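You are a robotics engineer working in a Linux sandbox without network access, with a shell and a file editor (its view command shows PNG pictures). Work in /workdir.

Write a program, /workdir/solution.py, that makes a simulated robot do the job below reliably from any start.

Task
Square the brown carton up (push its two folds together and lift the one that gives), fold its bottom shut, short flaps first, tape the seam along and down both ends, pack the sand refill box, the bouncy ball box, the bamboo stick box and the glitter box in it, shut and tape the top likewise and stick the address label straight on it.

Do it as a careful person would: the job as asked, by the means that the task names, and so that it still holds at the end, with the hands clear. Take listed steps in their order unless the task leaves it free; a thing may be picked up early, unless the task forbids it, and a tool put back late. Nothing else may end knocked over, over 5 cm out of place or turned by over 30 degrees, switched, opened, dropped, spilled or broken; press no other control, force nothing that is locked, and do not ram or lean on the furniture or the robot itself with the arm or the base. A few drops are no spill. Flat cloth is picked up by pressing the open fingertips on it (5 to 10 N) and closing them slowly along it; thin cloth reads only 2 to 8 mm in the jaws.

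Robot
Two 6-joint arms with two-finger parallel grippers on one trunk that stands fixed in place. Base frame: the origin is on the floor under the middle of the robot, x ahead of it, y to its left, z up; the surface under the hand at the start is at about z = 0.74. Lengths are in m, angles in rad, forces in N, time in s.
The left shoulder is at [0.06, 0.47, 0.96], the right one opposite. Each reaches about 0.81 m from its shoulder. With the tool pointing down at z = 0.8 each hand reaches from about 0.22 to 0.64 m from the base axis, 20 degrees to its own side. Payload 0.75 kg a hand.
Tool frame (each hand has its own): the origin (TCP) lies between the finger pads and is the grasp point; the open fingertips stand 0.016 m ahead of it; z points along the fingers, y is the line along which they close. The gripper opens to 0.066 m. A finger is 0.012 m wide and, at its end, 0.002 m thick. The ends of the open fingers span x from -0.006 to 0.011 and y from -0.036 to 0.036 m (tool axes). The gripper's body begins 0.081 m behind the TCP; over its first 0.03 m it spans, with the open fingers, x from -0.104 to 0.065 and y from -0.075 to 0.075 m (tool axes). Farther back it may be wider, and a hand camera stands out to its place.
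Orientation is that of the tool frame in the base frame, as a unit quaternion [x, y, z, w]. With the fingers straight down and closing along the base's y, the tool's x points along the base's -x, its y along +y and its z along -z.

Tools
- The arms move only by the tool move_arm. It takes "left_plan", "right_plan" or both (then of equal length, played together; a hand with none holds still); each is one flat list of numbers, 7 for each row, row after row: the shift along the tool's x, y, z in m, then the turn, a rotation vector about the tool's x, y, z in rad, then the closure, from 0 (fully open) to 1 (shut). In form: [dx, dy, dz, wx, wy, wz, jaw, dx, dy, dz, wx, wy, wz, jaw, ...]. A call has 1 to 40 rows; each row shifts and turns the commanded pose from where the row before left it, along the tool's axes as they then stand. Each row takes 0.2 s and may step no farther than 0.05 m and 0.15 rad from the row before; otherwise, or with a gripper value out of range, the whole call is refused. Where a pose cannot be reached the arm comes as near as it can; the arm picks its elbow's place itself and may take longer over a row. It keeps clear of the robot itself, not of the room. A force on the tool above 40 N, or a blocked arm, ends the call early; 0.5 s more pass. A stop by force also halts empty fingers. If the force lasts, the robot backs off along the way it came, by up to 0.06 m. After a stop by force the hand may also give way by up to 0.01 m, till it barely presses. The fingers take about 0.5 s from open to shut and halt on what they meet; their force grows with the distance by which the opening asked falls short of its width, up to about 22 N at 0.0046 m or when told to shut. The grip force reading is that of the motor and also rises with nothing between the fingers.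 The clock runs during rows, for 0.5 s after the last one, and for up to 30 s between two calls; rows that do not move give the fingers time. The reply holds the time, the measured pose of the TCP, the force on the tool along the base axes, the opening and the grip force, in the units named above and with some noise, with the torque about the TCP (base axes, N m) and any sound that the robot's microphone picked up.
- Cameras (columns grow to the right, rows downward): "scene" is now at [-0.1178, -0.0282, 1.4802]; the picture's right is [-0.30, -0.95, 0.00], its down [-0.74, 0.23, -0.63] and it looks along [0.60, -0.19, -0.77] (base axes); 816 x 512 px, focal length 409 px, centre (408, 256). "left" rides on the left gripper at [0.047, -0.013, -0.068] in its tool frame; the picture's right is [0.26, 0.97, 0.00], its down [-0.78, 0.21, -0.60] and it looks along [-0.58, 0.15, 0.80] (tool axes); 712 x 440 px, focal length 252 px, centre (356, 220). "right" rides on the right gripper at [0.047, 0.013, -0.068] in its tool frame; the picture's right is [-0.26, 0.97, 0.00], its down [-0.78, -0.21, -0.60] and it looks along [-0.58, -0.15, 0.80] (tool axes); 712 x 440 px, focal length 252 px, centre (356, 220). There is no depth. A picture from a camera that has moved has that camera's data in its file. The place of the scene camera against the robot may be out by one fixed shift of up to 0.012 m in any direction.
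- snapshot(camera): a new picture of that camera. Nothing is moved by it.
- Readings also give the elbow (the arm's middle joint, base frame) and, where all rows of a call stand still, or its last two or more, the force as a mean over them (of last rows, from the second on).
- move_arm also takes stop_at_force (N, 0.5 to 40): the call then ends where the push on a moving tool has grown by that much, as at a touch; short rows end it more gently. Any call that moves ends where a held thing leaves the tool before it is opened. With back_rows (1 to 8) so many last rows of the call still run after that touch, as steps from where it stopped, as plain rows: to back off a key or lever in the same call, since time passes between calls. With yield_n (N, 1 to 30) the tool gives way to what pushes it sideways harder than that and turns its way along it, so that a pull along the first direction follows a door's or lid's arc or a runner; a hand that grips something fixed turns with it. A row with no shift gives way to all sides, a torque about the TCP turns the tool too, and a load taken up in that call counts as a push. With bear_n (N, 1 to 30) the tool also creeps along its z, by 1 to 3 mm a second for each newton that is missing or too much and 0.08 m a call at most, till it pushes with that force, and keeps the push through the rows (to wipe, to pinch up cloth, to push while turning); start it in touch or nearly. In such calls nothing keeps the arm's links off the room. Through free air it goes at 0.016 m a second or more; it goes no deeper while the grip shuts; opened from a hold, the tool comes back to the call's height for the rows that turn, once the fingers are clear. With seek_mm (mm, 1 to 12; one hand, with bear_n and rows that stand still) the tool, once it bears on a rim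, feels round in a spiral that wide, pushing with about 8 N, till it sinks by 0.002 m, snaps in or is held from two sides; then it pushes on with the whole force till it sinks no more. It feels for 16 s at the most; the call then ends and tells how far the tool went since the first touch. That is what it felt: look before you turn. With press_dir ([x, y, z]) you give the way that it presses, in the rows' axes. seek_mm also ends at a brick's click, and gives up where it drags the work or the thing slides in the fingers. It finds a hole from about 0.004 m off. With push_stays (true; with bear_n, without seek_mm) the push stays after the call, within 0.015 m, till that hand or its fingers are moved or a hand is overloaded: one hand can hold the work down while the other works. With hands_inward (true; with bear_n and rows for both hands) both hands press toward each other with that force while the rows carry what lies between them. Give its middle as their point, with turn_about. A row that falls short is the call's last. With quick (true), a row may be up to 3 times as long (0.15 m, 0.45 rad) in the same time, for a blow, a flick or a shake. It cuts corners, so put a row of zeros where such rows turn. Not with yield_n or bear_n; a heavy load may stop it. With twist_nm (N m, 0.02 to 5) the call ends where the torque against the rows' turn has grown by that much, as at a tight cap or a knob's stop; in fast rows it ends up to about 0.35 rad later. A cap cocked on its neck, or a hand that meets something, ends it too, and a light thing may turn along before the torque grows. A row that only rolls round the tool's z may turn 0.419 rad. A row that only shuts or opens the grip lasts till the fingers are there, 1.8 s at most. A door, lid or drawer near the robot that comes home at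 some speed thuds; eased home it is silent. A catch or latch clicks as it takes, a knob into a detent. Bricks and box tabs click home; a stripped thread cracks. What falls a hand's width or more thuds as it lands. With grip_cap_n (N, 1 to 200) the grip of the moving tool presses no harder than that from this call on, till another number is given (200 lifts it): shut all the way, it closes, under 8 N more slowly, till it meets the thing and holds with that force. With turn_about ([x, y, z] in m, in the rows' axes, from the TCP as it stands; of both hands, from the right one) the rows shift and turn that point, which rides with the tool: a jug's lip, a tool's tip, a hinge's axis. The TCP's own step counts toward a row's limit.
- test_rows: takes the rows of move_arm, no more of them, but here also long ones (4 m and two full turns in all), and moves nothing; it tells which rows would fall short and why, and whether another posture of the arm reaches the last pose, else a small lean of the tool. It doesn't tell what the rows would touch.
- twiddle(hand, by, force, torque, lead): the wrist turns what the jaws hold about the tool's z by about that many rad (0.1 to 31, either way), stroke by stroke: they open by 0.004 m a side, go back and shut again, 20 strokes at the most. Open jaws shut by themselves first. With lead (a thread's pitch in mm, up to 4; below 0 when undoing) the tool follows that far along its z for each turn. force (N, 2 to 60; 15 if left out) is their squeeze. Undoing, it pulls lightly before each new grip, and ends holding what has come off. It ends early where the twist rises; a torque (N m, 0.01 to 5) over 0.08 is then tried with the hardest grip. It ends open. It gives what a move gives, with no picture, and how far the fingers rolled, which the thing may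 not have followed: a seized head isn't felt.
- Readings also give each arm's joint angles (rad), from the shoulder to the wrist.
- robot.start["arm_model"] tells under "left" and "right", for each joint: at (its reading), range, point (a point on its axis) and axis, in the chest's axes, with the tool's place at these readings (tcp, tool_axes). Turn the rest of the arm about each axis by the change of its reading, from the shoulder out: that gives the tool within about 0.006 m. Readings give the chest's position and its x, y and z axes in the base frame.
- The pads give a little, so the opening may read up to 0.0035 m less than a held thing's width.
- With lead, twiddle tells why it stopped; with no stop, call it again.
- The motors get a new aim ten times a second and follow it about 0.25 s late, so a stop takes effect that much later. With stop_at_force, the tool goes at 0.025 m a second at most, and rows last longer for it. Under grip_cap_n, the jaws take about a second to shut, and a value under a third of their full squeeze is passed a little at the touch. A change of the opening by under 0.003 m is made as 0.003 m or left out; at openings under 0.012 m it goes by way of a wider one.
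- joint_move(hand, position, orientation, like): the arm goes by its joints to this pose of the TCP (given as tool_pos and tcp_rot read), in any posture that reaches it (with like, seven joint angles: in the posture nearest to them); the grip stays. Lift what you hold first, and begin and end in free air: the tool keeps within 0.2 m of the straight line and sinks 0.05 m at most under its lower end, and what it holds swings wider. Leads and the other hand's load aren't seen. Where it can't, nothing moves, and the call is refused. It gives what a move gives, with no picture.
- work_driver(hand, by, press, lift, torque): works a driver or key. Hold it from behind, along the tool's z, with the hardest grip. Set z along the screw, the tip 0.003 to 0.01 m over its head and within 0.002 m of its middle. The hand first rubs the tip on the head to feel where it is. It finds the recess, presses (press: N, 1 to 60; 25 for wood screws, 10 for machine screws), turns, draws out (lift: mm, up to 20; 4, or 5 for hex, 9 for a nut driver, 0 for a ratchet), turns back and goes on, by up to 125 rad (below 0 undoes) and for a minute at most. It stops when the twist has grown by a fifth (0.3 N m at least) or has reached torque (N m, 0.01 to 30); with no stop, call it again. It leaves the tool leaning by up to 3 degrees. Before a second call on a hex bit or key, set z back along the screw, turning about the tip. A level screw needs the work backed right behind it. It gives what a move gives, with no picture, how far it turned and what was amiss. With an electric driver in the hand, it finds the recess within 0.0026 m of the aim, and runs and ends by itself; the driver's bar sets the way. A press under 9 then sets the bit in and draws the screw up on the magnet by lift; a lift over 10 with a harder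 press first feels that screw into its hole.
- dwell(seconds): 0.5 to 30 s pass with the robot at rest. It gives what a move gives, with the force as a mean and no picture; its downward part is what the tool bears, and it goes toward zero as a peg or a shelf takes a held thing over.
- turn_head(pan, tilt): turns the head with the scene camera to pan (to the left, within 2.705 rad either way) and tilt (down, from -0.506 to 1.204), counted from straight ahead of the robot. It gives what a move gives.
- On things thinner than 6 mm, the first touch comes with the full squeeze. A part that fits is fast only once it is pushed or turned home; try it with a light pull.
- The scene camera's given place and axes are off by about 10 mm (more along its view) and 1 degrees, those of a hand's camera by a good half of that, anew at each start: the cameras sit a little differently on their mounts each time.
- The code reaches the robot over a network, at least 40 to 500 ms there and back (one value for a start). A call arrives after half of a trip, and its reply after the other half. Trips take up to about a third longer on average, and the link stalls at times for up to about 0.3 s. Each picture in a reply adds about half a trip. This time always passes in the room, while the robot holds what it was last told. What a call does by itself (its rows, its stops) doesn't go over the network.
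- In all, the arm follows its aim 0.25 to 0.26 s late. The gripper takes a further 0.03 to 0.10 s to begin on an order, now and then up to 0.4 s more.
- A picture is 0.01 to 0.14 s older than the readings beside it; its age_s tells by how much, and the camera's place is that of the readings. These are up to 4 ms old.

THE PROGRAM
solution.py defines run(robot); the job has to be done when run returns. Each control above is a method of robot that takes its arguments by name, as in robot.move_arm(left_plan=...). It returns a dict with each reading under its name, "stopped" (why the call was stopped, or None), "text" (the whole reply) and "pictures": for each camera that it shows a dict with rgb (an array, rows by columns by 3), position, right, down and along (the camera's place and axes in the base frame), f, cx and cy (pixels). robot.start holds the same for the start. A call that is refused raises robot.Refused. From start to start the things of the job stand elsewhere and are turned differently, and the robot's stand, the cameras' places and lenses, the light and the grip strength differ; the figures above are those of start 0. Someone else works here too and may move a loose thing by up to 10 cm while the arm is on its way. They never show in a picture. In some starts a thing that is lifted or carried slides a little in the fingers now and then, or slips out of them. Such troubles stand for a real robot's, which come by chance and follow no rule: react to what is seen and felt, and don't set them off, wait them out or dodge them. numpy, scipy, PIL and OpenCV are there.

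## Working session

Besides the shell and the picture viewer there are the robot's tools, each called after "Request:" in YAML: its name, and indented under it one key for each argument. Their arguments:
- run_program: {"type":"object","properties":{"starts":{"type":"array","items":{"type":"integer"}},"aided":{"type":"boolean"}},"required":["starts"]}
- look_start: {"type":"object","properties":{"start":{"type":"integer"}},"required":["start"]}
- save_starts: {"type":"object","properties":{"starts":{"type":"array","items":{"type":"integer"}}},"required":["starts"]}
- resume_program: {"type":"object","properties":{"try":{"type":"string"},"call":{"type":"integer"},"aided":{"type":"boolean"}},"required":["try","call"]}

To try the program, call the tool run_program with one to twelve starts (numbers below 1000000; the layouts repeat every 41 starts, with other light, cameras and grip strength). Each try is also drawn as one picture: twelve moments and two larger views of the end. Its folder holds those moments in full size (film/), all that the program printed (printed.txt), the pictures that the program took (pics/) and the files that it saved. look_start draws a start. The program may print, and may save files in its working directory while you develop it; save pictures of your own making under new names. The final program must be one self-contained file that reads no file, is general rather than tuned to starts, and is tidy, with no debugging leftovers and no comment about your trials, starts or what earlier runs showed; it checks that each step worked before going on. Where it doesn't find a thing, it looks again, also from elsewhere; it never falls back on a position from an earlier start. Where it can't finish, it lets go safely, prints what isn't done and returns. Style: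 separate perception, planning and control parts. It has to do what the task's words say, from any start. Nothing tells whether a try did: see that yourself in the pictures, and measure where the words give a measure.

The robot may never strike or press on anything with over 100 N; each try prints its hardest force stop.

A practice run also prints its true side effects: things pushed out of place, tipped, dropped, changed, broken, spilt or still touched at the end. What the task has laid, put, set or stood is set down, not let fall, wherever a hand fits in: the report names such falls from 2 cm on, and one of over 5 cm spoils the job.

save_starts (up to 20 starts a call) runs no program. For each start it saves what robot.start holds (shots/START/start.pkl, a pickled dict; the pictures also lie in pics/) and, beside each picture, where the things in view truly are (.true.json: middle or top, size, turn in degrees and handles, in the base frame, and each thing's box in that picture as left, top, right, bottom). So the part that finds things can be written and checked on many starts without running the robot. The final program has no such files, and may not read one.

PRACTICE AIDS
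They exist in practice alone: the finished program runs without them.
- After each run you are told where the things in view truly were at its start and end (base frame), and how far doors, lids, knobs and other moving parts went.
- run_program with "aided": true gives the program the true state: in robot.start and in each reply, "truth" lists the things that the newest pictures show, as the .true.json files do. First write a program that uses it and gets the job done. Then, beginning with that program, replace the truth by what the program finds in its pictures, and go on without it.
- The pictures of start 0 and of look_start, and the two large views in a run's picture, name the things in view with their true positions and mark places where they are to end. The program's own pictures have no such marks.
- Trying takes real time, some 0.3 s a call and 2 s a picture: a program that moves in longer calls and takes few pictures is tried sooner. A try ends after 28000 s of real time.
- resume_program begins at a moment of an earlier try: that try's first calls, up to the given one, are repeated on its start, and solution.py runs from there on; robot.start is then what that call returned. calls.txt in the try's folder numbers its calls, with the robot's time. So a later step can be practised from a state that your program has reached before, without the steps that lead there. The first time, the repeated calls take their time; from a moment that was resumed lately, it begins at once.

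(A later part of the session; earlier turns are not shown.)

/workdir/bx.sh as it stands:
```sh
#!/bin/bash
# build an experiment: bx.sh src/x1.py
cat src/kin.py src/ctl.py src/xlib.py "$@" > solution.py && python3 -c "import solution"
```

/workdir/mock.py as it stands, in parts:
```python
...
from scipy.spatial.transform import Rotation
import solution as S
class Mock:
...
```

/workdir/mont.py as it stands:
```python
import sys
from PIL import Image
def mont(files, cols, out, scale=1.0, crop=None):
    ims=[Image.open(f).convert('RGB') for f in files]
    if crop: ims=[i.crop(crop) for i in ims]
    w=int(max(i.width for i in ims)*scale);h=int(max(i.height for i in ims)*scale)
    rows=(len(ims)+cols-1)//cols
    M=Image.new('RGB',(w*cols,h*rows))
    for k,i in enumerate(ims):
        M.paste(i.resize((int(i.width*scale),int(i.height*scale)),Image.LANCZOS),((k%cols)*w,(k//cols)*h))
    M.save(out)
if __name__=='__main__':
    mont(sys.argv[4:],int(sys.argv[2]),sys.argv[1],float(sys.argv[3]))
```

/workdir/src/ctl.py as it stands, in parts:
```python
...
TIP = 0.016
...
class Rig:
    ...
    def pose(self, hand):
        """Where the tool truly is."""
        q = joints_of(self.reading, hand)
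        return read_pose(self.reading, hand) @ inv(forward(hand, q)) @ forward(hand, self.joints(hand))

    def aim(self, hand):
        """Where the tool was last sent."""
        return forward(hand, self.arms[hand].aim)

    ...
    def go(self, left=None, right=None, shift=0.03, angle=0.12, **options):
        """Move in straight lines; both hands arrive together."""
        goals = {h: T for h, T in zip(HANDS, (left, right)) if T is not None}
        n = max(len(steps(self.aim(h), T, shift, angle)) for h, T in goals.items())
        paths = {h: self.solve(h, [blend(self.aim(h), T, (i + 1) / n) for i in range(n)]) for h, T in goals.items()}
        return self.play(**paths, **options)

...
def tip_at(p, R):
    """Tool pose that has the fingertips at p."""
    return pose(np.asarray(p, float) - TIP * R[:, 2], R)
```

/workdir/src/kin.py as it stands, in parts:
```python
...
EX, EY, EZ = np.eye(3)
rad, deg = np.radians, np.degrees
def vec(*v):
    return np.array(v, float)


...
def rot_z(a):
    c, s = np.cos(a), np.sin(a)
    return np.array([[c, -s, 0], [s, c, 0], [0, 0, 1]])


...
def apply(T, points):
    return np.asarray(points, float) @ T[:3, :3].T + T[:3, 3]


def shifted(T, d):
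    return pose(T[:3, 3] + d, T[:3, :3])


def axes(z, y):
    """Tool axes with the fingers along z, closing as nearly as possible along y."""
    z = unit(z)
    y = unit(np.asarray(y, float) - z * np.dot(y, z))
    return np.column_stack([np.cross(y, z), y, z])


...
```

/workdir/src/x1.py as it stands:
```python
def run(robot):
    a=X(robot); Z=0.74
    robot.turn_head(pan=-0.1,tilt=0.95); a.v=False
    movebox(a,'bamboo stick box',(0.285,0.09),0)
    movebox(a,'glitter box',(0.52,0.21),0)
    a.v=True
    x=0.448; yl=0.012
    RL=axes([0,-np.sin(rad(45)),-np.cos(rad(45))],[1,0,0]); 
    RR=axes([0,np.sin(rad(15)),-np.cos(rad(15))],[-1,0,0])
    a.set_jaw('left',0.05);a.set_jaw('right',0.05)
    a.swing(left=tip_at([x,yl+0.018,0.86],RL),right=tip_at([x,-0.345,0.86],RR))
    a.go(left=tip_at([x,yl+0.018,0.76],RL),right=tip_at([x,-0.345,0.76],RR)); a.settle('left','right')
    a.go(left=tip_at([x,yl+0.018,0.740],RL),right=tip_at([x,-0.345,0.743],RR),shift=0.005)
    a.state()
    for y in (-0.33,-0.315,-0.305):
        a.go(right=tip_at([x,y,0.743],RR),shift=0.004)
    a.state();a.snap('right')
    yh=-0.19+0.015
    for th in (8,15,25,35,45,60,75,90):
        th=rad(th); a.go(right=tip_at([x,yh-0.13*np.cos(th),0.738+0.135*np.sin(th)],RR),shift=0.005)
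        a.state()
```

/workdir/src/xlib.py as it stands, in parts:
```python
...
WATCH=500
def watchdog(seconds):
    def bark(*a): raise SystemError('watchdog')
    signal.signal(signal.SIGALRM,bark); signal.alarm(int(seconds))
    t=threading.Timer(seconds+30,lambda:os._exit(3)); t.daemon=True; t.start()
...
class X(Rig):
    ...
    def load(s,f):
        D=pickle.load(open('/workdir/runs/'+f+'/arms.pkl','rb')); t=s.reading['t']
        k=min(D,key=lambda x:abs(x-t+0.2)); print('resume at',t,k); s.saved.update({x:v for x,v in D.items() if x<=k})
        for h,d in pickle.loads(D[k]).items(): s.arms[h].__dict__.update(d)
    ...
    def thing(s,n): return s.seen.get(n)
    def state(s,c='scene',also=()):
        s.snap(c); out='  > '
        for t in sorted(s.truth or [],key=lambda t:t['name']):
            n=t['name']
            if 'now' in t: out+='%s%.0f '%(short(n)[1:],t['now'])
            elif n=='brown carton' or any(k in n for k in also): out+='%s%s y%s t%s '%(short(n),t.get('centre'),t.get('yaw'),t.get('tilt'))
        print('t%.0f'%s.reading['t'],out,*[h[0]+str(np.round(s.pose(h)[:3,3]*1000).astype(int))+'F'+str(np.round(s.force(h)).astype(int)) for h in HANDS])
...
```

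Request:
run_program:
  starts: [12,21,24]
  aided: true

```text
start 12: the program ran to its end; ended at 80 s after 72 calls; force stops 9, the hardest at 40 N; side effects: order carton is still touched; order carton back is still touched; order carton left is still touched; picture: runs/012_start12/film.png
truly, at the start (base frame, m): brown carton middle [0.448, -0.09, 0.742], turned -90.0 degrees; sand refill box middle [0.334, 0.169, 0.758], turned -137.0 degrees; brown carton inside top [0.403, -0.09, 0.813], turned -90.0 degrees; bouncy ball box middle [0.451, 0.213, 0.757], turned 78.0 degrees; bamboo stick box middle [0.372, 0.082, 0.755], turned -92.0 degrees; glitter box middle [0.512, 0.047, 0.756], turned 73.0 degrees; address label middle [0.608, 0.13, 0.815], turned -90.0 degrees; brown carton back wall middle [0.448, -0.23, 0.751], turned to 178.0 degrees (shut 90.0, open 0.0); brown carton back bottom flap middle [0.362, -0.23, 0.751], turned to 0.0 degrees (shut 90.0, open 0.0); brown carton back top flap middle [0.534, -0.23, 0.751], turned to 0.0 degrees (shut 90.0, open 0.0); brown carton front bottom flap middle [0.362, -0.09, 0.742], turned to 0.0 degrees (shut 90.0, open 0.0); brown carton left wall middle [0.448, -0.06, 0.748], turned to 2.0 degrees (shut 90.0, open 0.0); brown carton left bottom flap middle [0.366, -0.06, 0.748], turned to 0.0 degrees (shut 90.0, open 0.0); brown carton front top flap middle [0.534, -0.09, 0.742], turned to 0.0 degrees (shut 90.0, open 0.0); brown carton left top flap middle [0.53, -0.06, 0.748], turned to 0.0 degrees (shut 90.0, open 0.0); red tape gun middle [0.472, -0.453, 0.769], turned 5.0 degrees
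truly, at the end (base frame, m): brown carton middle [0.46, -0.067, 0.747], turned -101.0 degrees; sand refill box middle [0.334, 0.169, 0.758], turned -137.0 degrees; brown carton inside top [0.417, -0.055, 0.818], turned -101.0 degrees; bouncy ball box middle [0.451, 0.213, 0.757], turned 78.0 degrees; bamboo stick box middle [0.322, 0.072, 0.777], turned -82.0 degrees; glitter box middle [0.532, 0.182, 0.756], turned 89.0 degrees; address label middle [0.608, 0.131, 0.815], turned -91.0 degrees; brown carton left wall middle [0.466, -0.037, 0.756], turned to 5.9 degrees (shut 90.0, open 0.0); brown carton right wall middle [0.428, -0.234, 0.761], turned to 5.9 degrees (shut 90.0, open 0.0); brown carton left bottom flap middle [0.385, -0.021, 0.756], turned to -0.1 degrees (shut 90.0, open 0.0); brown carton left top flap middle [0.547, -0.052, 0.757], turned to -0.9 degrees (shut 90.0, open 0.0); brown carton back top flap middle [0.519, -0.219, 0.772], turned to -1.3 degrees (shut 90.0, open 0.0); brown carton back wall middle [0.434, -0.203, 0.771], turned to 174.1 degrees (shut 90.0, open 0.0); red tape gun middle [0.473, -0.449, 0.769], turned 4.0 degrees; brown carton front bottom flap middle [0.375, -0.051, 0.747], turned to 0.0 degrees (shut 90.0, open 0.0); brown carton front top flap middle [0.545, -0.084, 0.747], turned to 1.0 degrees (shut 90.0, open 0.0)
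truly, parts that move: brown carton back wall turns from 90 (shut) to 0 (open) degrees: 178 at the start, 173.8 to 178 on the way, 174.1 at the end; brown carton back bottom flap turns from 90 (shut) to 0 (open) degrees: 0 at the start, -1.9 to 0 on the way, -1.9 at the end; brown carton back top flap turns from 90 (shut) to 0 (open) degrees: 0 at the start, -1.4 to 0 on the way, -1.3 at the end; brown carton front bottom flap turns from 90 (shut) to 0 (open) degrees: 0 at the start, 0 to 8.6 on the way, 0 at the end; brown carton left wall turns from 90 (shut) to 0 (open) degrees: 2 at the start, 2 to 6.2 on the way, 5.9 at the end; brown carton left bottom flap turns from 90 (shut) to 0 (open) degrees: 0 at the start, -7.6 to 0 on the way, -0.1 at the end; brown carton front top flap turns from 90 (shut) to 0 (open) degrees: 0 at the start, 0 to 6.2 on the way, 1 at the end; brown carton left top flap turns from 90 (shut) to 0 (open) degrees: 0 at the start, -5.3 to 0 on the way, -0.9 at the end
 Fb0 Ft0 Lb0 Lt0 Lw2  l[473  14 759]F[ 9 -8  1] r[ 461 -334  759]F[ 0  1 -1]
t52.5 l [476 14 759] e[0 0 1] F[ 15 -15 3] op0 r [ 460 -335 767] e[1 0 0] F[-3 -1 2] op0 stopped in row 6 (left hand): the force on the tool passed its limit at 40 N (the readings are from after the  stops so far:5, the hardest at 40 N
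t52   > C[0.47, -0.089, 0.744] y-93.0 t1 Bb0 Bt0 Bw178 Fb0 Ft0 Lb0 Lt0 Lw2  l[476  14 759]F[ 15 -15   3] r[ 460 -335  767]F[-3 -1  2]
t55   > C[0.46, -0.084, 0.742] y-91.0 t0 Bb0 Bt0 Bw178 Fb0 Ft0 Lb0 Lt0 Lw2  l[456  31 763]F[ 14 -14  -6] r[ 455 -345  768]F[11  3 -7]
variant 28 24
t62   > C[0.466, -0.085, 0.742] y-92.0 t0 Bb0 Bt0 Bw178 Fb0 Ft0 Lb0 Lt0 Lw2  l[470  20 758]F[-16  27  13] r[ 467 -333  758]F[-13 -19  11]
t63.7 l [478 19 758] e[0 0 0] F[ 13 -10 2] op0 r [ 470 -334 758] e[0 0 0] F[ 0 -1 0] op0 stopped in row 4 (left hand): the force on the tool passed its limit at 40 N (the readings are from after the  stops so far:6, the hardest at 40 N
t64   > C[0.473, -0.087, 0.742] y-93.0 t0 Bb0 Bt0 Bw178 Fb0 Ft0 Lb0 Lt0 Lw2  l[478  19 758]F[ 13 -10   2] r[ 470 -334  758]F[ 0 -1  0]
t66.1 l [485 16 758] e[1 0 0] F[12 -8 2] op0 r [ 470 -336 769] e[0 0 0] F[-3 -1 1] op0 stopped in row 9 (left hand): the force on the tool passed its limit at 40 N (the readings are from after the  stops so far:7, the hardest at 40 N
t66   > C[0.478, -0.089, 0.745] y-94.0 t2 Bb0 Bt0 Bw178 Fb0 Ft0 Lb0 Lt0 Lw2  l[485  16 758]F[12 -8  2] r[ 470 -336  769]F[-3 -1  1]
t69   > C[0.449, -0.068, 0.745] y-95.0 t2 Bb0 Bt-0 Bw178 Fb0 Ft0 Lb0 Lt-0 Lw2  l[459  37 763]F[ 13 -12  -7] r[ 460 -345  763]F[10  1 -8]
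variant 28 12
t76   > C[0.449, -0.065, 0.749] y-100.0 t6 Bt-1 Bw177 Fb9 Ft6 Lb-8 Lt-5 Lw3 Rb0  l[467  40 763]F[-13  25  16] r[ 451 -318  757]F[-15 -21   8]
t77.8 l [471 39 758] e[0 0 0] F[10 -6 2] op0 r [ 455 -318 757] e[ 0 0 -1] F[2 0 1] op0 stopped in row 4 (left hand): the force on the tool passed its limit at 40 N (the readings are from after the  stops so far:8, the hardest at 40 N
t78   > C[0.454, -0.066, 0.742] y-100.0 t0 Bt-1 Bw174 Fb-0 Ft1 Lb-0 Lt-1 Lw6 Rb0  l[471  39 758]F[10 -6  2] r[ 455 -318  757]F[2 0 1]
t80.2 l [479 38 758] e[0 0 0] F[10 -6 2] op0 r [ 455 -319 772] e[0 1 0] F[-2 -2 2] op0 stopped in row 9 (left hand): the force on the tool passed its limit at 40 N (the readings are from after the  stops so far:9, the hardest at 40 N
t80   > C[0.46, -0.067, 0.747] y-101.0 t3 Bt-1 Bw174 Fb0 Ft1 Lb-0 Lt-1 Lw6 Rb0  l[479  38 758]F[10 -6  2] r[ 455 -319  772]F[-2 -2  2]

start 21: the program ran to its end; ended at 45 s after 40 calls; force stops 0; side effects: none; picture: runs/012_start21/film.png
truly, at the start (base frame, m): brown carton middle [0.448, -0.09, 0.742], turned -90.0 degrees; sand refill box middle [0.336, 0.212, 0.758], turned 81.0 degrees; brown carton inside top [0.403, -0.09, 0.813], turned -90.0 degrees; bouncy ball box middle [0.512, 0.194, 0.757], turned -61.0 degrees; bamboo stick box middle [0.328, 0.066, 0.755], turned -128.0 degrees; glitter box middle [0.506, 0.055, 0.756], turned 129.0 degrees; address label middle [0.608, 0.13, 0.815], turned -90.0 degrees; brown carton left bottom flap middle [0.366, -0.06, 0.748], turned to 0.0 degrees (shut 90.0, open 0.0); brown carton front bottom flap middle [0.362, -0.09, 0.742], turned to 0.0 degrees (shut 90.0, open 0.0); brown carton back bottom flap middle [0.362, -0.23, 0.751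], turned to 0.0 degrees (shut 90.0, open 0.0); brown carton left wall middle [0.448, -0.06, 0.748], turned to 2.0 degrees (shut 90.0, open 0.0); label feeder middle [0.634, 0.13, 0.777], turned -90.0 degrees; brown carton back wall middle [0.448, -0.23, 0.751], turned to 178.0 degrees (shut 90.0, open 0.0); brown carton left top flap middle [0.53, -0.06, 0.748], turned to 0.0 degrees (shut 90.0, open 0.0); brown carton front top flap middle [0.534, -0.09, 0.742], turned to 0.0 degrees (shut 90.0, open 0.0); brown carton back top flap middle [0.534, -0.23, 0.751], turned to 0.0 degrees (shut 90.0, open 0.0)
truly, at the end (base frame, m): brown carton middle [0.448, -0.09, 0.742], turned -90.0 degrees; sand refill box middle [0.336, 0.212, 0.758], turned 81.0 degrees; brown carton inside top [0.403, -0.09, 0.813], turned -90.0 degrees; bouncy ball box middle [0.512, 0.194, 0.757], turned -61.0 degrees; bamboo stick box middle [0.328, 0.066, 0.755], turned -128.0 degrees; glitter box middle [0.506, 0.055, 0.756], turned 129.0 degrees; address label middle [0.608, 0.13, 0.815], turned -90.0 degrees; red tape gun middle [0.482, -0.427, 0.769], turned 0.0 degrees; brown carton right wall middle [0.448, -0.26, 0.744], turned to 2.0 degrees (shut 90.0, open 0.0); brown carton back wall middle [0.448, -0.23, 0.751], turned to 178.0 degrees (shut 90.0, open 0.0); brown carton back top flap middle [0.534, -0.23, 0.751], turned to 0.0 degrees (shut 90.0, open 0.0); brown carton back bottom flap middle [0.362, -0.23, 0.751], turned to 0.0 degrees (shut 90.0, open 0.0); yellow face cloth middle [0.511, -0.724, 0.755], its own corners [[0.469, -0.723, 0.742], [0.468, -0.834, 0.745], [0.561, -0.834, 0.743], [0.6, -0.688, 0.743]], 47% lying open; brown carton left bottom flap middle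 [0.366, -0.06, 0.748], turned to 0.0 degrees (shut 90.0, open 0.0); label feeder middle [0.634, 0.13, 0.777], turned -90.0 degrees; brown carton left wall middle [0.448, -0.06, 0.748], turned to 2.0 degrees (shut 90.0, open 0.0)
truly, parts that move: brown carton left bottom flap turns from 90 (shut) to 0 (open) degrees: 0 at the start, 0 to 0 on the way, 0 at the end; brown carton front bottom flap turns from 90 (shut) to 0 (open) degrees: 0 at the start, 0 to 0 on the way, 0 at the end; brown carton back bottom flap turns from 90 (shut) to 0 (open) degrees: 0 at the start, 0 to 0 on the way, 0 at the end; brown carton left wall turns from 90 (shut) to 0 (open) degrees: 2 at the start, 2 to 2 on the way, 2 at the end; brown carton back wall turns from 90 (shut) to 0 (open) degrees: 178 at the start, 178 to 178 on the way, 178 at the end; brown carton left top flap turns from 90 (shut) to 0 (open) degrees: 0 at the start, 0 to 0 on the way, 0 at the end; brown carton front top flap turns from 90 (shut) to 0 (open) degrees: 0 at the start, 0 to 0 on the way, 0 at the end; brown carton back top flap turns from 90 (shut) to 0 (open) degrees: 0 at the start, 0 to 0 on the way, 0 at the end
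t0   > C[0.448, -0.09, 0.742] y-90.0 t0 Bb0 Bt0 Bw178 Fb0 Ft0 Lb0 Lt0 Lw2  l[374 174 998]F[0 1 0] r[ 335 -105 1053]F[ 0 -1  0]
t11   > C[0.448, -0.09, 0.742] y-90.0 t0 Bb0 Bt0 Bw178 Lb0 Lw2 Rw2 redtapegun[0.473, -0.438, 0.769] y0.0 t0  l[374 174 998]F[0 0 0] r[ 428 -451  769]F[1 0 3]
open 0.022 30.9
t13   > C[0.448, -0.09, 0.742] y-90.0 t0 Bb0 Bt0 Bw178 Lb0 Lw2 Rw2 redtapegun[0.478, -0.442, 0.839] y2.0 t2  l[374 174 998]F[0 0 0] r[ 434 -455  839]F[ -1  -3 -14]
{'name': 'red tape gun', 'centre': [0.478, -0.442, 0.839], 'size': [0.307, 0.125, 0.058], 'yaw': 2.0, 'tilt': 2, 'foot_top_z': [0.803, 0.875], 'handles': [[0.385, -0.462, 0.843]]}
t13   > C[0.448, -0.09, 0.742] y-90.0 t0 Bb0 Bt0 Bw178 Lb0 Rt-0 Rw2 redtapegun[0.48, -0.441, 0.841] y2.0 t2  l[374 174 998]F[0 0 0] r[ 434 -455  839]F[ -1  -3 -14]
t23   > C[0.448, -0.09, 0.742] y-90.0 t0 Bb0 Bt0 Bw178 Lb0 Rt-0 Rw2 redtapegun[0.475, -0.438, 0.769] y2.0 t0  l[374 174 998]F[ 0 -1  0] r[ 439 -456  866]F[ 0 -2 -9]
t32   > C[0.448, -0.09, 0.742] y-90.0 t0 Bb0 Bt0 Bw178 Lb0 Rt-0 Rw2 redtapegun[0.482, -0.429, 0.769] y-5.0 t0  l[374 174 997]F[-1  0  0] r[ 453 -438  774]F[1 0 1]
open 0.0228 30.9
t34   > C[0.448, -0.09, 0.742] y-90.0 t0 Bb0 Bt0 Bw178 Lb0 Rt-0 Rw2 redtapegun[0.485, -0.428, 0.835] y1.0 t8  l[374 174 997]F[0 1 0] r[ 458 -441  844]F[  0   0 -12]
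{'name': 'red tape gun', 'centre': [0.485, -0.428, 0.835], 'size': [0.307, 0.125, 0.058], 'yaw': 1.0, 'tilt': 8, 'foot_top_z': [0.785, 0.885], 'handles': [[0.393, -0.447, 0.848]]}
t34   > C[0.448, -0.09, 0.742] y-90.0 t0 Bb0 Bt0 Bw178 Lb0 Rt-0 Rw2 redtapegun[0.487, -0.428, 0.837] y1.0 t8  l[374 174 997]F[0 1 0] r[ 458 -441  844]F[  0   0 -12]

start 24: the program ran to its end; ended at 55 s after 66 calls; force stops 0; side effects: none; picture: runs/012_start24/film.png
truly, at the start (base frame, m): brown carton middle [0.448, -0.09, 0.742], turned -90.0 degrees; sand refill box middle [0.348, 0.175, 0.758], turned -92.0 degrees; brown carton inside top [0.403, -0.09, 0.813], turned -90.0 degrees; bouncy ball box middle [0.461, 0.144, 0.757], turned 96.0 degrees; bamboo stick box middle [0.348, 0.085, 0.755], turned -92.0 degrees; glitter box middle [0.516, 0.074, 0.756], turned -83.0 degrees; address label middle [0.608, 0.13, 0.815], turned -90.0 degrees; brown carton front bottom flap middle [0.362, -0.09, 0.742], turned to 0.0 degrees (shut 90.0, open 0.0); brown carton left bottom flap middle [0.366, -0.06, 0.748], turned to 0.0 degrees (shut 90.0, open 0.0); brown carton back bottom flap middle [0.362, -0.23, 0.751], turned to 0.0 degrees (shut 90.0, open 0.0); brown carton left wall middle [0.448, -0.06, 0.748], turned to 2.0 degrees (shut 90.0, open 0.0); brown carton back wall middle [0.448, -0.23, 0.751], turned to 178.0 degrees (shut 90.0, open 0.0); brown carton left top flap middle [0.53, -0.06, 0.748], turned to 0.0 degrees (shut 90.0, open 0.0); brown carton front top flap middle [0.534, -0.09, 0.742], turned to 0.0 degrees (shut 90.0, open 0.0); brown carton back top flap middle [0.534, -0.23, 0.751], turned to 0.0 degrees (shut 90.0, open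 0.0); red tape gun middle [0.472, -0.453, 0.769], turned 5.0 degrees
truly, at the end (base frame, m): sand refill box middle [0.348, 0.175, 0.758], turned -92.0 degrees; brown carton inside top [0.429, -0.084, 0.814], turned -86.0 degrees; bouncy ball box middle [0.461, 0.144, 0.757], turned 96.0 degrees; bamboo stick box middle [0.348, 0.085, 0.755], turned -92.0 degrees; glitter box middle [0.516, 0.074, 0.756], turned -83.0 degrees; address label middle [0.608, 0.13, 0.815], turned -90.0 degrees; brown carton front bottom flap middle [0.387, -0.087, 0.742], turned to -0.0 degrees (shut 90.0, open 0.0); brown carton left bottom flap middle [0.389, -0.056, 0.748], turned to 0.4 degrees (shut 90.0, open 0.0); brown carton right bottom flap middle [0.402, -0.256, 0.744], turned to 0.1 degrees (shut 90.0, open 0.0); red tape gun middle [0.472, -0.453, 0.769], turned 5.0 degrees; brown carton back bottom flap middle [0.396, -0.226, 0.751], turned to 0.1 degrees (shut 90.0, open 0.0); brown carton back wall middle [0.482, -0.221, 0.751], turned to 178.0 degrees (shut 90.0, open 0.0); brown carton left wall middle [0.471, -0.051, 0.748], turned to 2.0 degrees (shut 90.0, open 0.0); brown carton back top flap middle [0.568, -0.215, 0.75], turned to 0.3 degrees (shut 90.0, open 0.0); brown carton left top flap middle [0.553, -0.046, 0.748], turned to 0.2 degrees (shut 90.0, open 0.0); brown carton front top flap middle [0.559, -0.076, 0.742], turned to 0.1 degrees (shut 90.0, open 0.0)
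truly, parts that move: brown carton front bottom flap turns from 90 (shut) to 0 (open) degrees: 0 at the start, -4.7 to 0 on the way, -0 at the end; brown carton left bottom flap turns from 90 (shut) to 0 (open) degrees: 0 at the start, 0 to 5 on the way, 0.4 at the end; brown carton back bottom flap turns from 90 (shut) to 0 (open) degrees: 0 at the start, 0 to 0.1 on the way, 0.1 at the end; brown carton left wall turns from 90 (shut) to 0 (open) degrees: 2 at the start, 2 to 3.9 on the way, 2 at the end; brown carton back wall turns from 90 (shut) to 0 (open) degrees: 178 at the start, 176.1 to 178 on the way, 178 at the end; brown carton left top flap turns from 90 (shut) to 0 (open) degrees: 0 at the start, 0 to 0.2 on the way, 0.2 at the end; brown carton front top flap turns from 90 (shut) to 0 (open) degrees: 0 at the start, 0 to 0.4 on the way, 0.1 at the end; brown carton back top flap turns from 90 (shut) to 0 (open) degrees: 0 at the start, 0 to 0.3 on the way, 0.3 at the end
variant 0.7475
t9   > C[0.454, -0.093, 0.742] y-91.0 t0 Bb0 Bt0 Bw178 Fb-0 Ft0 Lb0 Lt0 Lw2  l[329 -74 762]F[-9 20  4] r[ 409 -349  769]F[-7 -1  4]
t11   > C[0.458, -0.097, 0.742] y-91.0 t0 Bb0 Bt0 Bw178 Fb-0 Ft0 Lb0 Lt0 Lw2  l[333 -78 761]F[-7 18 13] r[ 408 -349  756]F[-8 -1  6]
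t12   > C[0.458, -0.097, 0.742] y-91.0 t0 Bb0 Bt0 Bw178 Fb-0 Ft0 Lb0 Lt0 Lw2  l[334 -78 761]F[-6 14 13] r[ 409 -344  756]F[-13 -18  17]
t14   > C[0.459, -0.095, 0.752] y-90.0 t3 Bb0 Bt0 Bw176 Fb-4 Ft0 Lb4 Lt0 Lw4  l[334 -78 761]F[-8 16 15] r[ 412 -342  768]F[  2 -12 -12]
t16   > C[0.454, -0.09, 0.787] y-88.0 t19 Bb0 Bt0 Bw177 Fb-5 Ft0 Lb5 Lt0 Lw3  l[333 -78 761]F[-6 14 13] r[ 415 -339  789]F[  0 -16  -8]
t18   > Bb0 Bt0 Bw178 Fb-0 Ft0 Lb0 Lt0 Lw2  l[334 -78 761]F[-6 11 12] r[ 407 -357  784]F[3 2 4]
t20   > Bb0 Bt0 Bw178 Fb-0 Ft0 Lb0 Lt0 Lw2  l[302 -74 772]F[  7 -19  -7] r[ 406 -357  783]F[2 0 3]
t20   > Bb0 Bt0 Bw178 Fb-0 Ft0 Lb0 Lt0 Lw2  l[302 -74 772]F[  7 -19  -7] r[ 406 -357  783]F[2 0 3]
variant 0.7495
t26   > Bb0 Bt0 Bw178 Fb-0 Ft0 Lb0 Lt0 Lw2  l[336 -74 763]F[-9 20  3] r[ 414 -348  770]F[ 2 -1 -7]
t28   > Bb0 Bt0 Bw178 Fb-0 Ft0 Lb0 Lt0 Lw2  l[340 -78 761]F[-1  0 11] r[ 416 -347  757]F[-6 -1  4]
t30   > Bb0 Bt0 Bw178 Fb-0 Ft0 Lb0 Lt0 Lw2  l[340 -78 761]F[-4  6 13] r[ 419 -341  756]F[ -8 -12   7]
t32   > Bb0 Bt0 Bw178 Fb-3 Ft0 Lb4 Lt0 Lw2  l[340 -78 762]F[-5  7 16] r[ 420 -340  769]F[  5 -11 -11]
t34   > Bb0 Bt0 Bw178 Fb-3 Ft0 Lb3 Lt0 Lw2  l[339 -78 761]F[-4  5 12] r[ 421 -337  791]F[  2 -13  -9]
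t36   > Bb0 Bt0 Bw178 Fb-0 Ft0 Lb0 Lt0 Lw2  l[340 -78 761]F[-3  5 12] r[ 413 -356  784]F[3 0 4]
t38   > Bb0 Bt0 Bw178 Fb-0 Ft0 Lb0 Lt0 Lw2  l[308 -72 770]F[  7 -19  -8] r[ 412 -357  783]F[2 1 3]
t38   > Bb0 Bt0 Bw178 Fb-0 Ft0 Lb0 Lt0 Lw2  l[308 -72 770]F[  7 -19  -8] r[ 412 -357  783]F[2 1 3]
variant 0.7455
t44   > Bb0 Bt0 Bw178 Fb-0 Ft0 Lb0 Lt0 Lw2  l[335 -75 763]F[-8 20  3] r[ 416 -350  771]F[-1  0 -6]
t46   > Bb0 Bt0 Bw178 Fb-0 Ft0 Lb0 Lt0 Lw2  l[337 -77 758]F[-7 12 10] r[ 416 -350  758]F[-6 -1  4]
t48   > Bb0 Bt0 Bw178 Fb-0 Ft0 Lb0 Lt0 Lw2  l[337 -77 758]F[-6 12 10] r[ 415 -334  757]F[-9 -3  4]
t49   > Bb0 Bt0 Bw178 Fb-0 Ft0 Lb0 Lt0 Lw2  l[337 -77 758]F[-6 12 12] r[ 415 -330  772]F[-4 -1 -7]
t51   > Bb0 Bt0 Bw178 Fb-0 Ft0 Lb0 Lt0 Lw2  l[337 -77 758]F[-6 12 12] r[ 415 -324  791]F[-4  0 -8]
t53   > Bb0 Bt0 Bw178 Fb-0 Ft0 Lb0 Lt0 Lw2  l[338 -77 758]F[-6 12 12] r[ 415 -357  785]F[4 2 3]
t55   > Bb0 Bt0 Bw178 Fb-0 Ft0 Lb0 Lt0 Lw2  l[307 -74 772]F[  7 -21  -8] r[ 414 -358  784]F[0 0 3]
```

```bash
cd /workdir && grep -E '>|variant' runs/012_start12/printed.txt | cut -c1-150 | head -12; python3 - <<'E'
import glob
from mont import mont
f=sorted(glob.glob('runs/012_start24/pics/*left.png'))[1:4]
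g=sorted(glob.glob('runs/012_start24/pics/*scene.png'))[5:7]
h=sorted(glob.glob('runs/012_start12/pics/*scene.png'))[-1:]
mont(f+g+h,3,'v/a.png',0.75)
E
```

```text
t27   > C[0.448, -0.09, 0.742] y-90.0 t0 Bb0 Bt0 Bw178 Fb0 Ft0 Lb0 Lt0 Lw2  l[529 179 874]F[ 0  0 -7] r[ 410 -212  985]F[0 1 0]
variant 22 18
t35   > C[0.453, -0.09, 0.742] y-91.0 t0 Bb0 Bt0 Bw178 Fb0 Ft0 Lb0 Lt0 Lw2  l[459  14 758]F[-16  28  12] r[ 450 -337  757]F[-10 -20  11]
t36   > C[0.46, -0.092, 0.742] y-92.0 t0 Bb0 Bt0 Bw178 Fb0 Ft0 Lb0 Lt0 Lw2  l[467  12 758]F[ 4 -3  2] r[ 452 -338  757]F[-2  0  0]
t38   > C[0.465, -0.093, 0.745] y-93.0 t1 Bb0 Bt0 Bw178 Fb0 Ft0 Lb0 Lt0 Lw2  l[474  11 759]F[ 12 -11   3] r[ 454 -339  767]F[ 0 -2  2]
t41   > C[0.455, -0.088, 0.742] y-90.0 t0 Bb0 Bt0 Bw178 Fb0 Ft0 Lb0 Lt0 Lw2  l[448  32 769]F[ 14 -14  -7] r[ 448 -352  763]F[10  4 -8]
variant 16 12
t49   > C[0.46, -0.087, 0.742] y-91.0 t0 Bb0 Bt0 Bw178 Fb0 Ft0 Lb0 Lt0 Lw2  l[464  16 759]F[-11  10   1] r[ 458 -333  759]F[-2 -1  0]
t51   > C[0.467, -0.088, 0.742] y-92.0 t0 Bb0 Bt0 Bw178 Fb0 Ft0 Lb0 Lt0 Lw2  l[473  14 759]F[ 9 -8  1] r[ 461 -334  759]F[ 0  1 -1]
t52   > C[0.47, -0.089, 0.744] y-93.0 t1 Bb0 Bt0 Bw178 Fb0 Ft0 Lb0 Lt0 Lw2  l[476  14 759]F[ 15 -15   3] r[ 460 -335  767]F[-3 -1  2]
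t55   > C[0.46, -0.084, 0.742] y-91.0 t0 Bb0 Bt0 Bw178 Fb0 Ft0 Lb0 Lt0 Lw2  l[456  31 763]F[ 14 -14  -6] r[ 455 -345  768]F[11  3 -7]
variant 28 24
```

View /workdir/v/a.png

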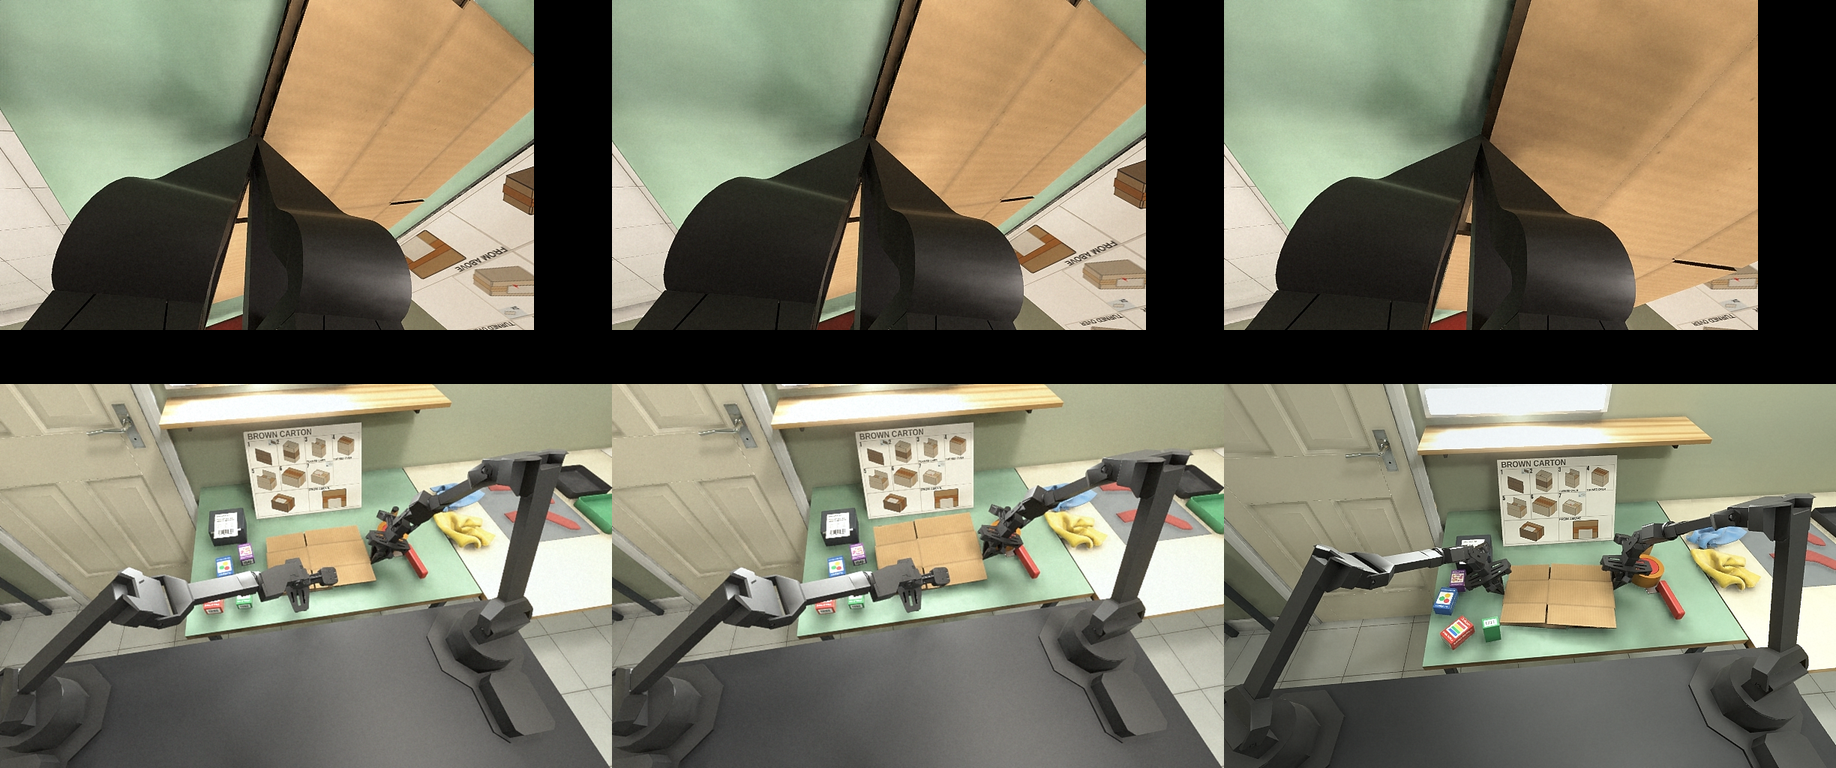

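```bash
cd /workdir && tail -3 runs/012_start12/calls.txt | cut -c1-200; python3 - <<'E'
s=open('src/xlib.py').read()
s=s.replace("def watchdog(seconds):","""import builtins
def print(*a,**k):
    if 'MOCK' in os.environ: builtins.print(*a,**k)
    else:
        with open('log.txt','a') as f: builtins.print(*a,**k,file=f)
def watchdog(seconds):""")
open('src/xlib.py','w').write(s)
m=open('mock.py').read()
m=m.replace("import solution as S","os.environ['MOCK']='1'\nimport solution as S")
open('mock.py','w').write(m)
E
cat > src/x4.py <<'E'
def lean(t,side): return axes([0,side*np.sin(rad(t)),-np.cos(rad(t))],[0,1,0])
def run(robot):
    a=X(robot); a.load('012_start12'); a.state()
    c=a.thing('brown carton'); yaw=rad(c['yaw']+90); C=pose([*c['centre'][:2],0.74],rot_z(yaw))
    def L(p,t): return C@tip_at(p,lean(t,-1))
    def R(p,t): return C@tip_at(p,lean(t,1))
    for th in (10,20,35,50,65,80,90,98):
        s=-0.0004*(th-10); t=min(48,28+0.3*(th-10))
        a.go(left=L([0,0.098+s,0.002],t),right=R([0,-0.1-0.14*np.cos(rad(th))+s+0.004,0.14*np.sin(rad(th))-0.008],12+0.15*th),shift=0.01); a.state()
    a.go(right=shifted(a.aim('right'),[0,-0.06,0.0]),shift=0.01); a.state()
    robot.dwell(seconds=3); a.state()
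    a.go(left=shifted(a.aim('left'),[0,0.03,0.08]),shift=0.01); a.state()
    robot.dwell(seconds=10); a.state()
E
./bx.sh src/x4.py && T0=80.4 timeout 100 python3 mock.py 12 | tail -3
```

```text
70 77.8 s snapshot
71 80.2 s move_arm
72 80.3 s snapshot

mock t 95 calls 10
```

Request:
resume_program:
  try: "012_start12"
  call: 72
  aided: true

```text
start 12: the program ran to its end; ended at 112 s after 25 calls; force stops 9, the hardest at 40 N; side effects: none; picture: runs/013_start12/film.png
truly, at the start (base frame, m): brown carton middle [0.448, -0.09, 0.742], turned -90.0 degrees; sand refill box middle [0.334, 0.169, 0.758], turned -137.0 degrees; brown carton inside top [0.403, -0.09, 0.813], turned -90.0 degrees; bouncy ball box middle [0.451, 0.213, 0.757], turned 78.0 degrees; bamboo stick box middle [0.372, 0.082, 0.755], turned -92.0 degrees; glitter box middle [0.512, 0.047, 0.756], turned 73.0 degrees; address label middle [0.608, 0.13, 0.815], turned -90.0 degrees; brown carton back wall middle [0.448, -0.23, 0.751], turned to 178.0 degrees (shut 90.0, open 0.0); brown carton back bottom flap middle [0.362, -0.23, 0.751], turned to 0.0 degrees (shut 90.0, open 0.0); brown carton back top flap middle [0.534, -0.23, 0.751], turned to 0.0 degrees (shut 90.0, open 0.0); brown carton front bottom flap middle [0.362, -0.09, 0.742], turned to 0.0 degrees (shut 90.0, open 0.0); brown carton left wall middle [0.448, -0.06, 0.748], turned to 2.0 degrees (shut 90.0, open 0.0); brown carton left bottom flap middle [0.366, -0.06, 0.748], turned to 0.0 degrees (shut 90.0, open 0.0); brown carton front top flap middle [0.534, -0.09, 0.742], turned to 0.0 degrees (shut 90.0, open 0.0); brown carton left top flap middle [0.53, -0.06, 0.748], turned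 to 0.0 degrees (shut 90.0, open 0.0); red tape gun middle [0.472, -0.453, 0.769], turned 5.0 degrees
truly, at the end (base frame, m): brown carton middle [0.45, -0.084, 0.742], turned -108.0 degrees; sand refill box middle [0.334, 0.169, 0.758], turned -137.0 degrees; brown carton inside top [0.408, -0.07, 0.813], turned -108.0 degrees; bouncy ball box middle [0.451, 0.213, 0.757], turned 78.0 degrees; bamboo stick box middle [0.322, 0.072, 0.777], turned -82.0 degrees; glitter box middle [0.532, 0.182, 0.756], turned 89.0 degrees; address label middle [0.608, 0.131, 0.815], turned -91.0 degrees; brown carton left wall middle [0.459, -0.056, 0.748], turned to 2.0 degrees (shut 90.0, open 0.0); brown carton back wall middle [0.406, -0.217, 0.751], turned to 178.0 degrees (shut 90.0, open 0.0); brown carton back top flap middle [0.488, -0.244, 0.751], turned to -1.0 degrees (shut 90.0, open 0.0); brown carton left bottom flap middle [0.381, -0.029, 0.748], turned to -0.1 degrees (shut 90.0, open 0.0); brown carton left top flap middle [0.538, -0.082, 0.749], turned to -0.9 degrees (shut 90.0, open 0.0); brown carton front bottom flap middle [0.368, -0.057, 0.742], turned to 0.5 degrees (shut 90.0, open 0.0); brown carton back bottom flap middle [0.324, -0.19, 0.751], turned to -1.0 degrees (shut 90.0, open 0.0); brown carton front top flap middle [0.532, -0.111, 0.742], turned to 0.9 degrees (shut 90.0, open 0.0); label feeder middle [0.634, 0.13, 0.777], turned -90.0 degrees
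truly, parts that move: brown carton back wall turns from 90 (shut) to 0 (open) degrees: 178 at the start, 173.8 to 178 on the way, 178 at the end; brown carton back bottom flap turns from 90 (shut) to 0 (open) degrees: 0 at the start, -1.9 to 0 on the way, -1 at the end; brown carton back top flap turns from 90 (shut) to 0 (open) degrees: 0 at the start, -1.4 to 0 on the way, -1 at the end; brown carton front bottom flap turns from 90 (shut) to 0 (open) degrees: 0 at the start, 0 to 8.6 on the way, 0.5 at the end; brown carton left wall turns from 90 (shut) to 0 (open) degrees: 2 at the start, 2 to 6.2 on the way, 2 at the end; brown carton left bottom flap turns from 90 (shut) to 0 (open) degrees: 0 at the start, -7.6 to 0 on the way, -0.1 at the end; brown carton front top flap turns from 90 (shut) to 0 (open) degrees: 0 at the start, 0 to 6.2 on the way, 0.9 at the end; brown carton left top flap turns from 90 (shut) to 0 (open) degrees: 0 at the start, -5.3 to 0 on the way, -0.9 at the end
```

```bash
cd /workdir && cat runs/013*/log.txt | cut -c1-170
```

```text
resume at 80.3 80.2
t80   > C[0.46, -0.067, 0.747] y-101.0 t3 Bt-1 Bw174 Fb0 Ft1 Lb-0 Lt-1 Lw6 Rb0  l[479  38 758]F[ 9 -7  2] r[ 455 -319  772]F[ 0 -3  3]
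t82   > C[0.46, -0.062, 0.742] y-104.0 t1 Bb-1 Bt-1 Bw178 Fb0 Ft1 Lb-0 Lt-1 Lw2  l[485  41 758]F[-14  10   5] r[ 414 -301  773]F[11  4 -6]
t84   > C[0.457, -0.065, 0.742] y-105.0 t0 Bb-1 Bt-1 Bw178 Fb0 Ft1 Lb-0 Lt-1 Lw2  l[485  38 758]F[ 3 -2  6] r[ 412 -300  795]F[10  5 -6]
t85   > C[0.454, -0.072, 0.742] y-105.0 t0 Bb-1 Bt-1 Bw178 Fb0 Ft1 Lb-0 Lt-1 Lw2  l[483  32 757]F[ 2 -1  5] r[ 413 -290  827]F[-3  0 -8]
t87   > C[0.451, -0.077, 0.743] y-107.0 t1 Bb-1 Bt-1 Bw178 Fb0 Ft1 Lb-0 Lt-1 Lw2  l[483  27 758]F[ 1 -1  8] r[ 418 -272  854]F[ 0 -1 -6]
t88   > C[0.45, -0.084, 0.742] y-108.0 t0 Bb-1 Bt-1 Bw178 Fb0 Ft1 Lb-0 Lt-1 Lw2  l[485  20 763]F[-2  3 10] r[ 421 -249  872]F[-2 -1 -7]
t90   > C[0.45, -0.084, 0.742] y-108.0 t0 Bb-1 Bt-1 Bw178 Fb0 Ft1 Lb-0 Lt-1 Lw2  l[486  16 767]F[-14  12  16] r[ 427 -222  883]F[-11  -6  -1]
t91   > C[0.45, -0.084, 0.742] y-108.0 t0 Bb-1 Bt-1 Bw178 Fb0 Ft1 Lb-0 Lt-1 Lw2  l[488  13 767]F[-15  16  15] r[ 432 -201  884]F[-9 -5  1]
t93   > C[0.45, -0.084, 0.742] y-108.0 t0 Bb-1 Bt-1 Bw178 Fb0 Ft1 Lb-0 Lt-1 Lw2  l[489  11 767]F[-14  16  15] r[ 433 -187  882]F[-10  -7   1]
t94   > C[0.45, -0.084, 0.742] y-108.0 t0 Bb-1 Bt-1 Bw178 Fb0 Ft1 Lb-0 Lt-1 Lw2  l[489  11 767]F[-13  15  14] r[ 435 -244  882]F[11  6 -4]
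t94   > C[0.45, -0.084, 0.742] y-108.0 t0 Bb-1 Bt-1 Bw178 Fb0 Ft1 Lb-0 Lt-1 Lw2  l[489  11 767]F[-13  15  14] r[ 435 -244  882]F[11  6 -4]
t101   > C[0.45, -0.084, 0.742] y-108.0 t0 Bb-1 Bt-1 Bw178 Fb0 Ft1 Lb-0 Lt-1 Lw2  l[476  40 829]F[ 14 -10  -8] r[ 434 -245  882]F[ 7  4 -4]
t101   > C[0.45, -0.084, 0.742] y-108.0 t0 Bb-1 Bt-1 Bw178 Fb0 Ft1 Lb-0 Lt-1 Lw2  l[476  40 829]F[ 14 -10  -8] r[ 434 -245  882]F[ 7  4 -4]
```

```bash
cd /workdir && cat > src/x4.py <<'E'
def lean(t,side): return axes([0,side*np.sin(rad(t)),-np.cos(rad(t))],[0,1,0])
def run(robot):
    a=X(robot); a.load('012_start12'); a.state()
    pl=apply(a.pose('left'),[0,0,TIP]); pr=apply(a.pose('right'),[0,0,TIP]); u=vec(0.19,0.98,0); w=vec(0.98,-0.19,0)
    for th in (8,14,22,35,50,65,80,90,98):
        t=min(48,28+0.3*(th-6)); sq=0.012 if th<30 else 0.006
        a.go(left=tip_at(pl-[0,0,0.003]-u*0.003,lean(t,-1)),right=tip_at(pr+u*(sq+0.14*(1-np.cos(rad(th))))+EZ*0.14*(np.sin(rad(th))-0.105),lean(12+0.15*th,1)),shift=0.01); a.state()
    a.go(right=shifted(a.aim('right'),[0,-0.06,0.0]),shift=0.01); a.state()
    robot.dwell(seconds=3); a.state()
    a.go(left=shifted(a.aim('left'),[0,0.03,0.08]),shift=0.01); a.state()
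    robot.dwell(seconds=10); a.state()
E
./bx.sh src/x4.py && T0=80.4 timeout 100 python3 mock.py 12 | tail -3
```

```text
!! UNREACHABLE right call 1 row 29 [ 0.373 -0.066  1.184] [ 0.02  0.05 -1.  ]
!! UNREACHABLE right call 1 row 30 [ 0.371 -0.062  1.191] [ 0.02  0.05 -1.  ]
mock t 101 calls 11
```

Request:
resume_program:
  try: "012_start12"
  call: 72
  aided: true

```text
start 12: the program ran to its end; ended at 112 s after 27 calls; force stops 0; side effects: order carton is still touched; order carton left is still touched; order carton right is still touched; picture: runs/014_start12/film.png
truly, at the start (base frame, m): brown carton middle [0.448, -0.09, 0.742], turned -90.0 degrees; sand refill box middle [0.334, 0.169, 0.758], turned -137.0 degrees; brown carton inside top [0.403, -0.09, 0.813], turned -90.0 degrees; bouncy ball box middle [0.451, 0.213, 0.757], turned 78.0 degrees; bamboo stick box middle [0.372, 0.082, 0.755], turned -92.0 degrees; glitter box middle [0.512, 0.047, 0.756], turned 73.0 degrees; address label middle [0.608, 0.13, 0.815], turned -90.0 degrees; brown carton back wall middle [0.448, -0.23, 0.751], turned to 178.0 degrees (shut 90.0, open 0.0); brown carton back bottom flap middle [0.362, -0.23, 0.751], turned to 0.0 degrees (shut 90.0, open 0.0); brown carton back top flap middle [0.534, -0.23, 0.751], turned to 0.0 degrees (shut 90.0, open 0.0); brown carton front bottom flap middle [0.362, -0.09, 0.742], turned to 0.0 degrees (shut 90.0, open 0.0); brown carton left wall middle [0.448, -0.06, 0.748], turned to 2.0 degrees (shut 90.0, open 0.0); brown carton left bottom flap middle [0.366, -0.06, 0.748], turned to 0.0 degrees (shut 90.0, open 0.0); brown carton front top flap middle [0.534, -0.09, 0.742], turned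 to 0.0 degrees (shut 90.0, open 0.0); brown carton left top flap middle [0.53, -0.06, 0.748], turned to 0.0 degrees (shut 90.0, open 0.0); red tape gun middle [0.472, -0.453, 0.769], turned 5.0 degrees
truly, at the end (base frame, m): brown carton middle [0.491, -0.035, 0.807], turned -83.0 degrees; sand refill box middle [0.334, 0.169, 0.758], turned -137.0 degrees; bouncy ball box middle [0.451, 0.213, 0.757], turned 78.0 degrees; bamboo stick box middle [0.322, 0.072, 0.777], turned -82.0 degrees; glitter box middle [0.536, 0.19, 0.756], turned 84.0 degrees; address label middle [0.608, 0.131, 0.815], turned -91.0 degrees; brown carton right wall middle [0.477, -0.176, 0.849], turned to 62.2 degrees (shut 90.0, open 0.0); brown carton left wall middle [0.452, 0.024, 0.871], turned to 62.2 degrees (shut 90.0, open 0.0); brown carton left top flap middle [0.524, 0.03, 0.91], turned to -0.9 degrees (shut 90.0, open 0.0); brown carton left bottom flap middle [0.38, 0.02, 0.831], turned to -0.5 degrees (shut 90.0, open 0.0); brown carton back wall middle [0.439, -0.117, 0.913], turned to 117.8 degrees (shut 90.0, open 0.0); brown carton right bottom flap middle [0.405, -0.181, 0.81], turned to 0.3 degrees (shut 90.0, open 0.0); brown carton back top flap middle [0.514, -0.112, 0.954], turned to -1.3 degrees (shut 90.0, open 0.0); brown carton front bottom flap middle [0.415, -0.04, 0.767], turned to 1.3 degrees (shut 90.0, open 0.0); brown carton back bottom flap middle [0.363, -0.122, 0.872], turned to -1.2 degrees (shut 90.0, open 0.0); label feeder middle [0.634, 0.13, 0.777], turned -90.0 degrees
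truly, parts that move: brown carton back wall turns from 90 (shut) to 0 (open) degrees: 178 at the start, 87.3 to 178 on the way, 117.8 at the end; brown carton back bottom flap turns from 90 (shut) to 0 (open) degrees: 0 at the start, -1.2 to 0 on the way, -1.2 at the end; brown carton back top flap turns from 90 (shut) to 0 (open) degrees: 0 at the start, -1.3 to 0 on the way, -1.3 at the end; brown carton front bottom flap turns from 90 (shut) to 0 (open) degrees: 0 at the start, 0 to 1.3 on the way, 1.3 at the end; brown carton left wall turns from 90 (shut) to 0 (open) degrees: 2 at the start, 2 to 92.7 on the way, 62.2 at the end; brown carton left bottom flap turns from 90 (shut) to 0 (open) degrees: 0 at the start, -0.5 to 0 on the way, -0.5 at the end; brown carton front top flap turns from 90 (shut) to 0 (open) degrees: 0 at the start, 0 to 1 on the way, 1 at the end; brown carton left top flap turns from 90 (shut) to 0 (open) degrees: 0 at the start, -0.9 to 0 on the way, -0.9 at the end
```

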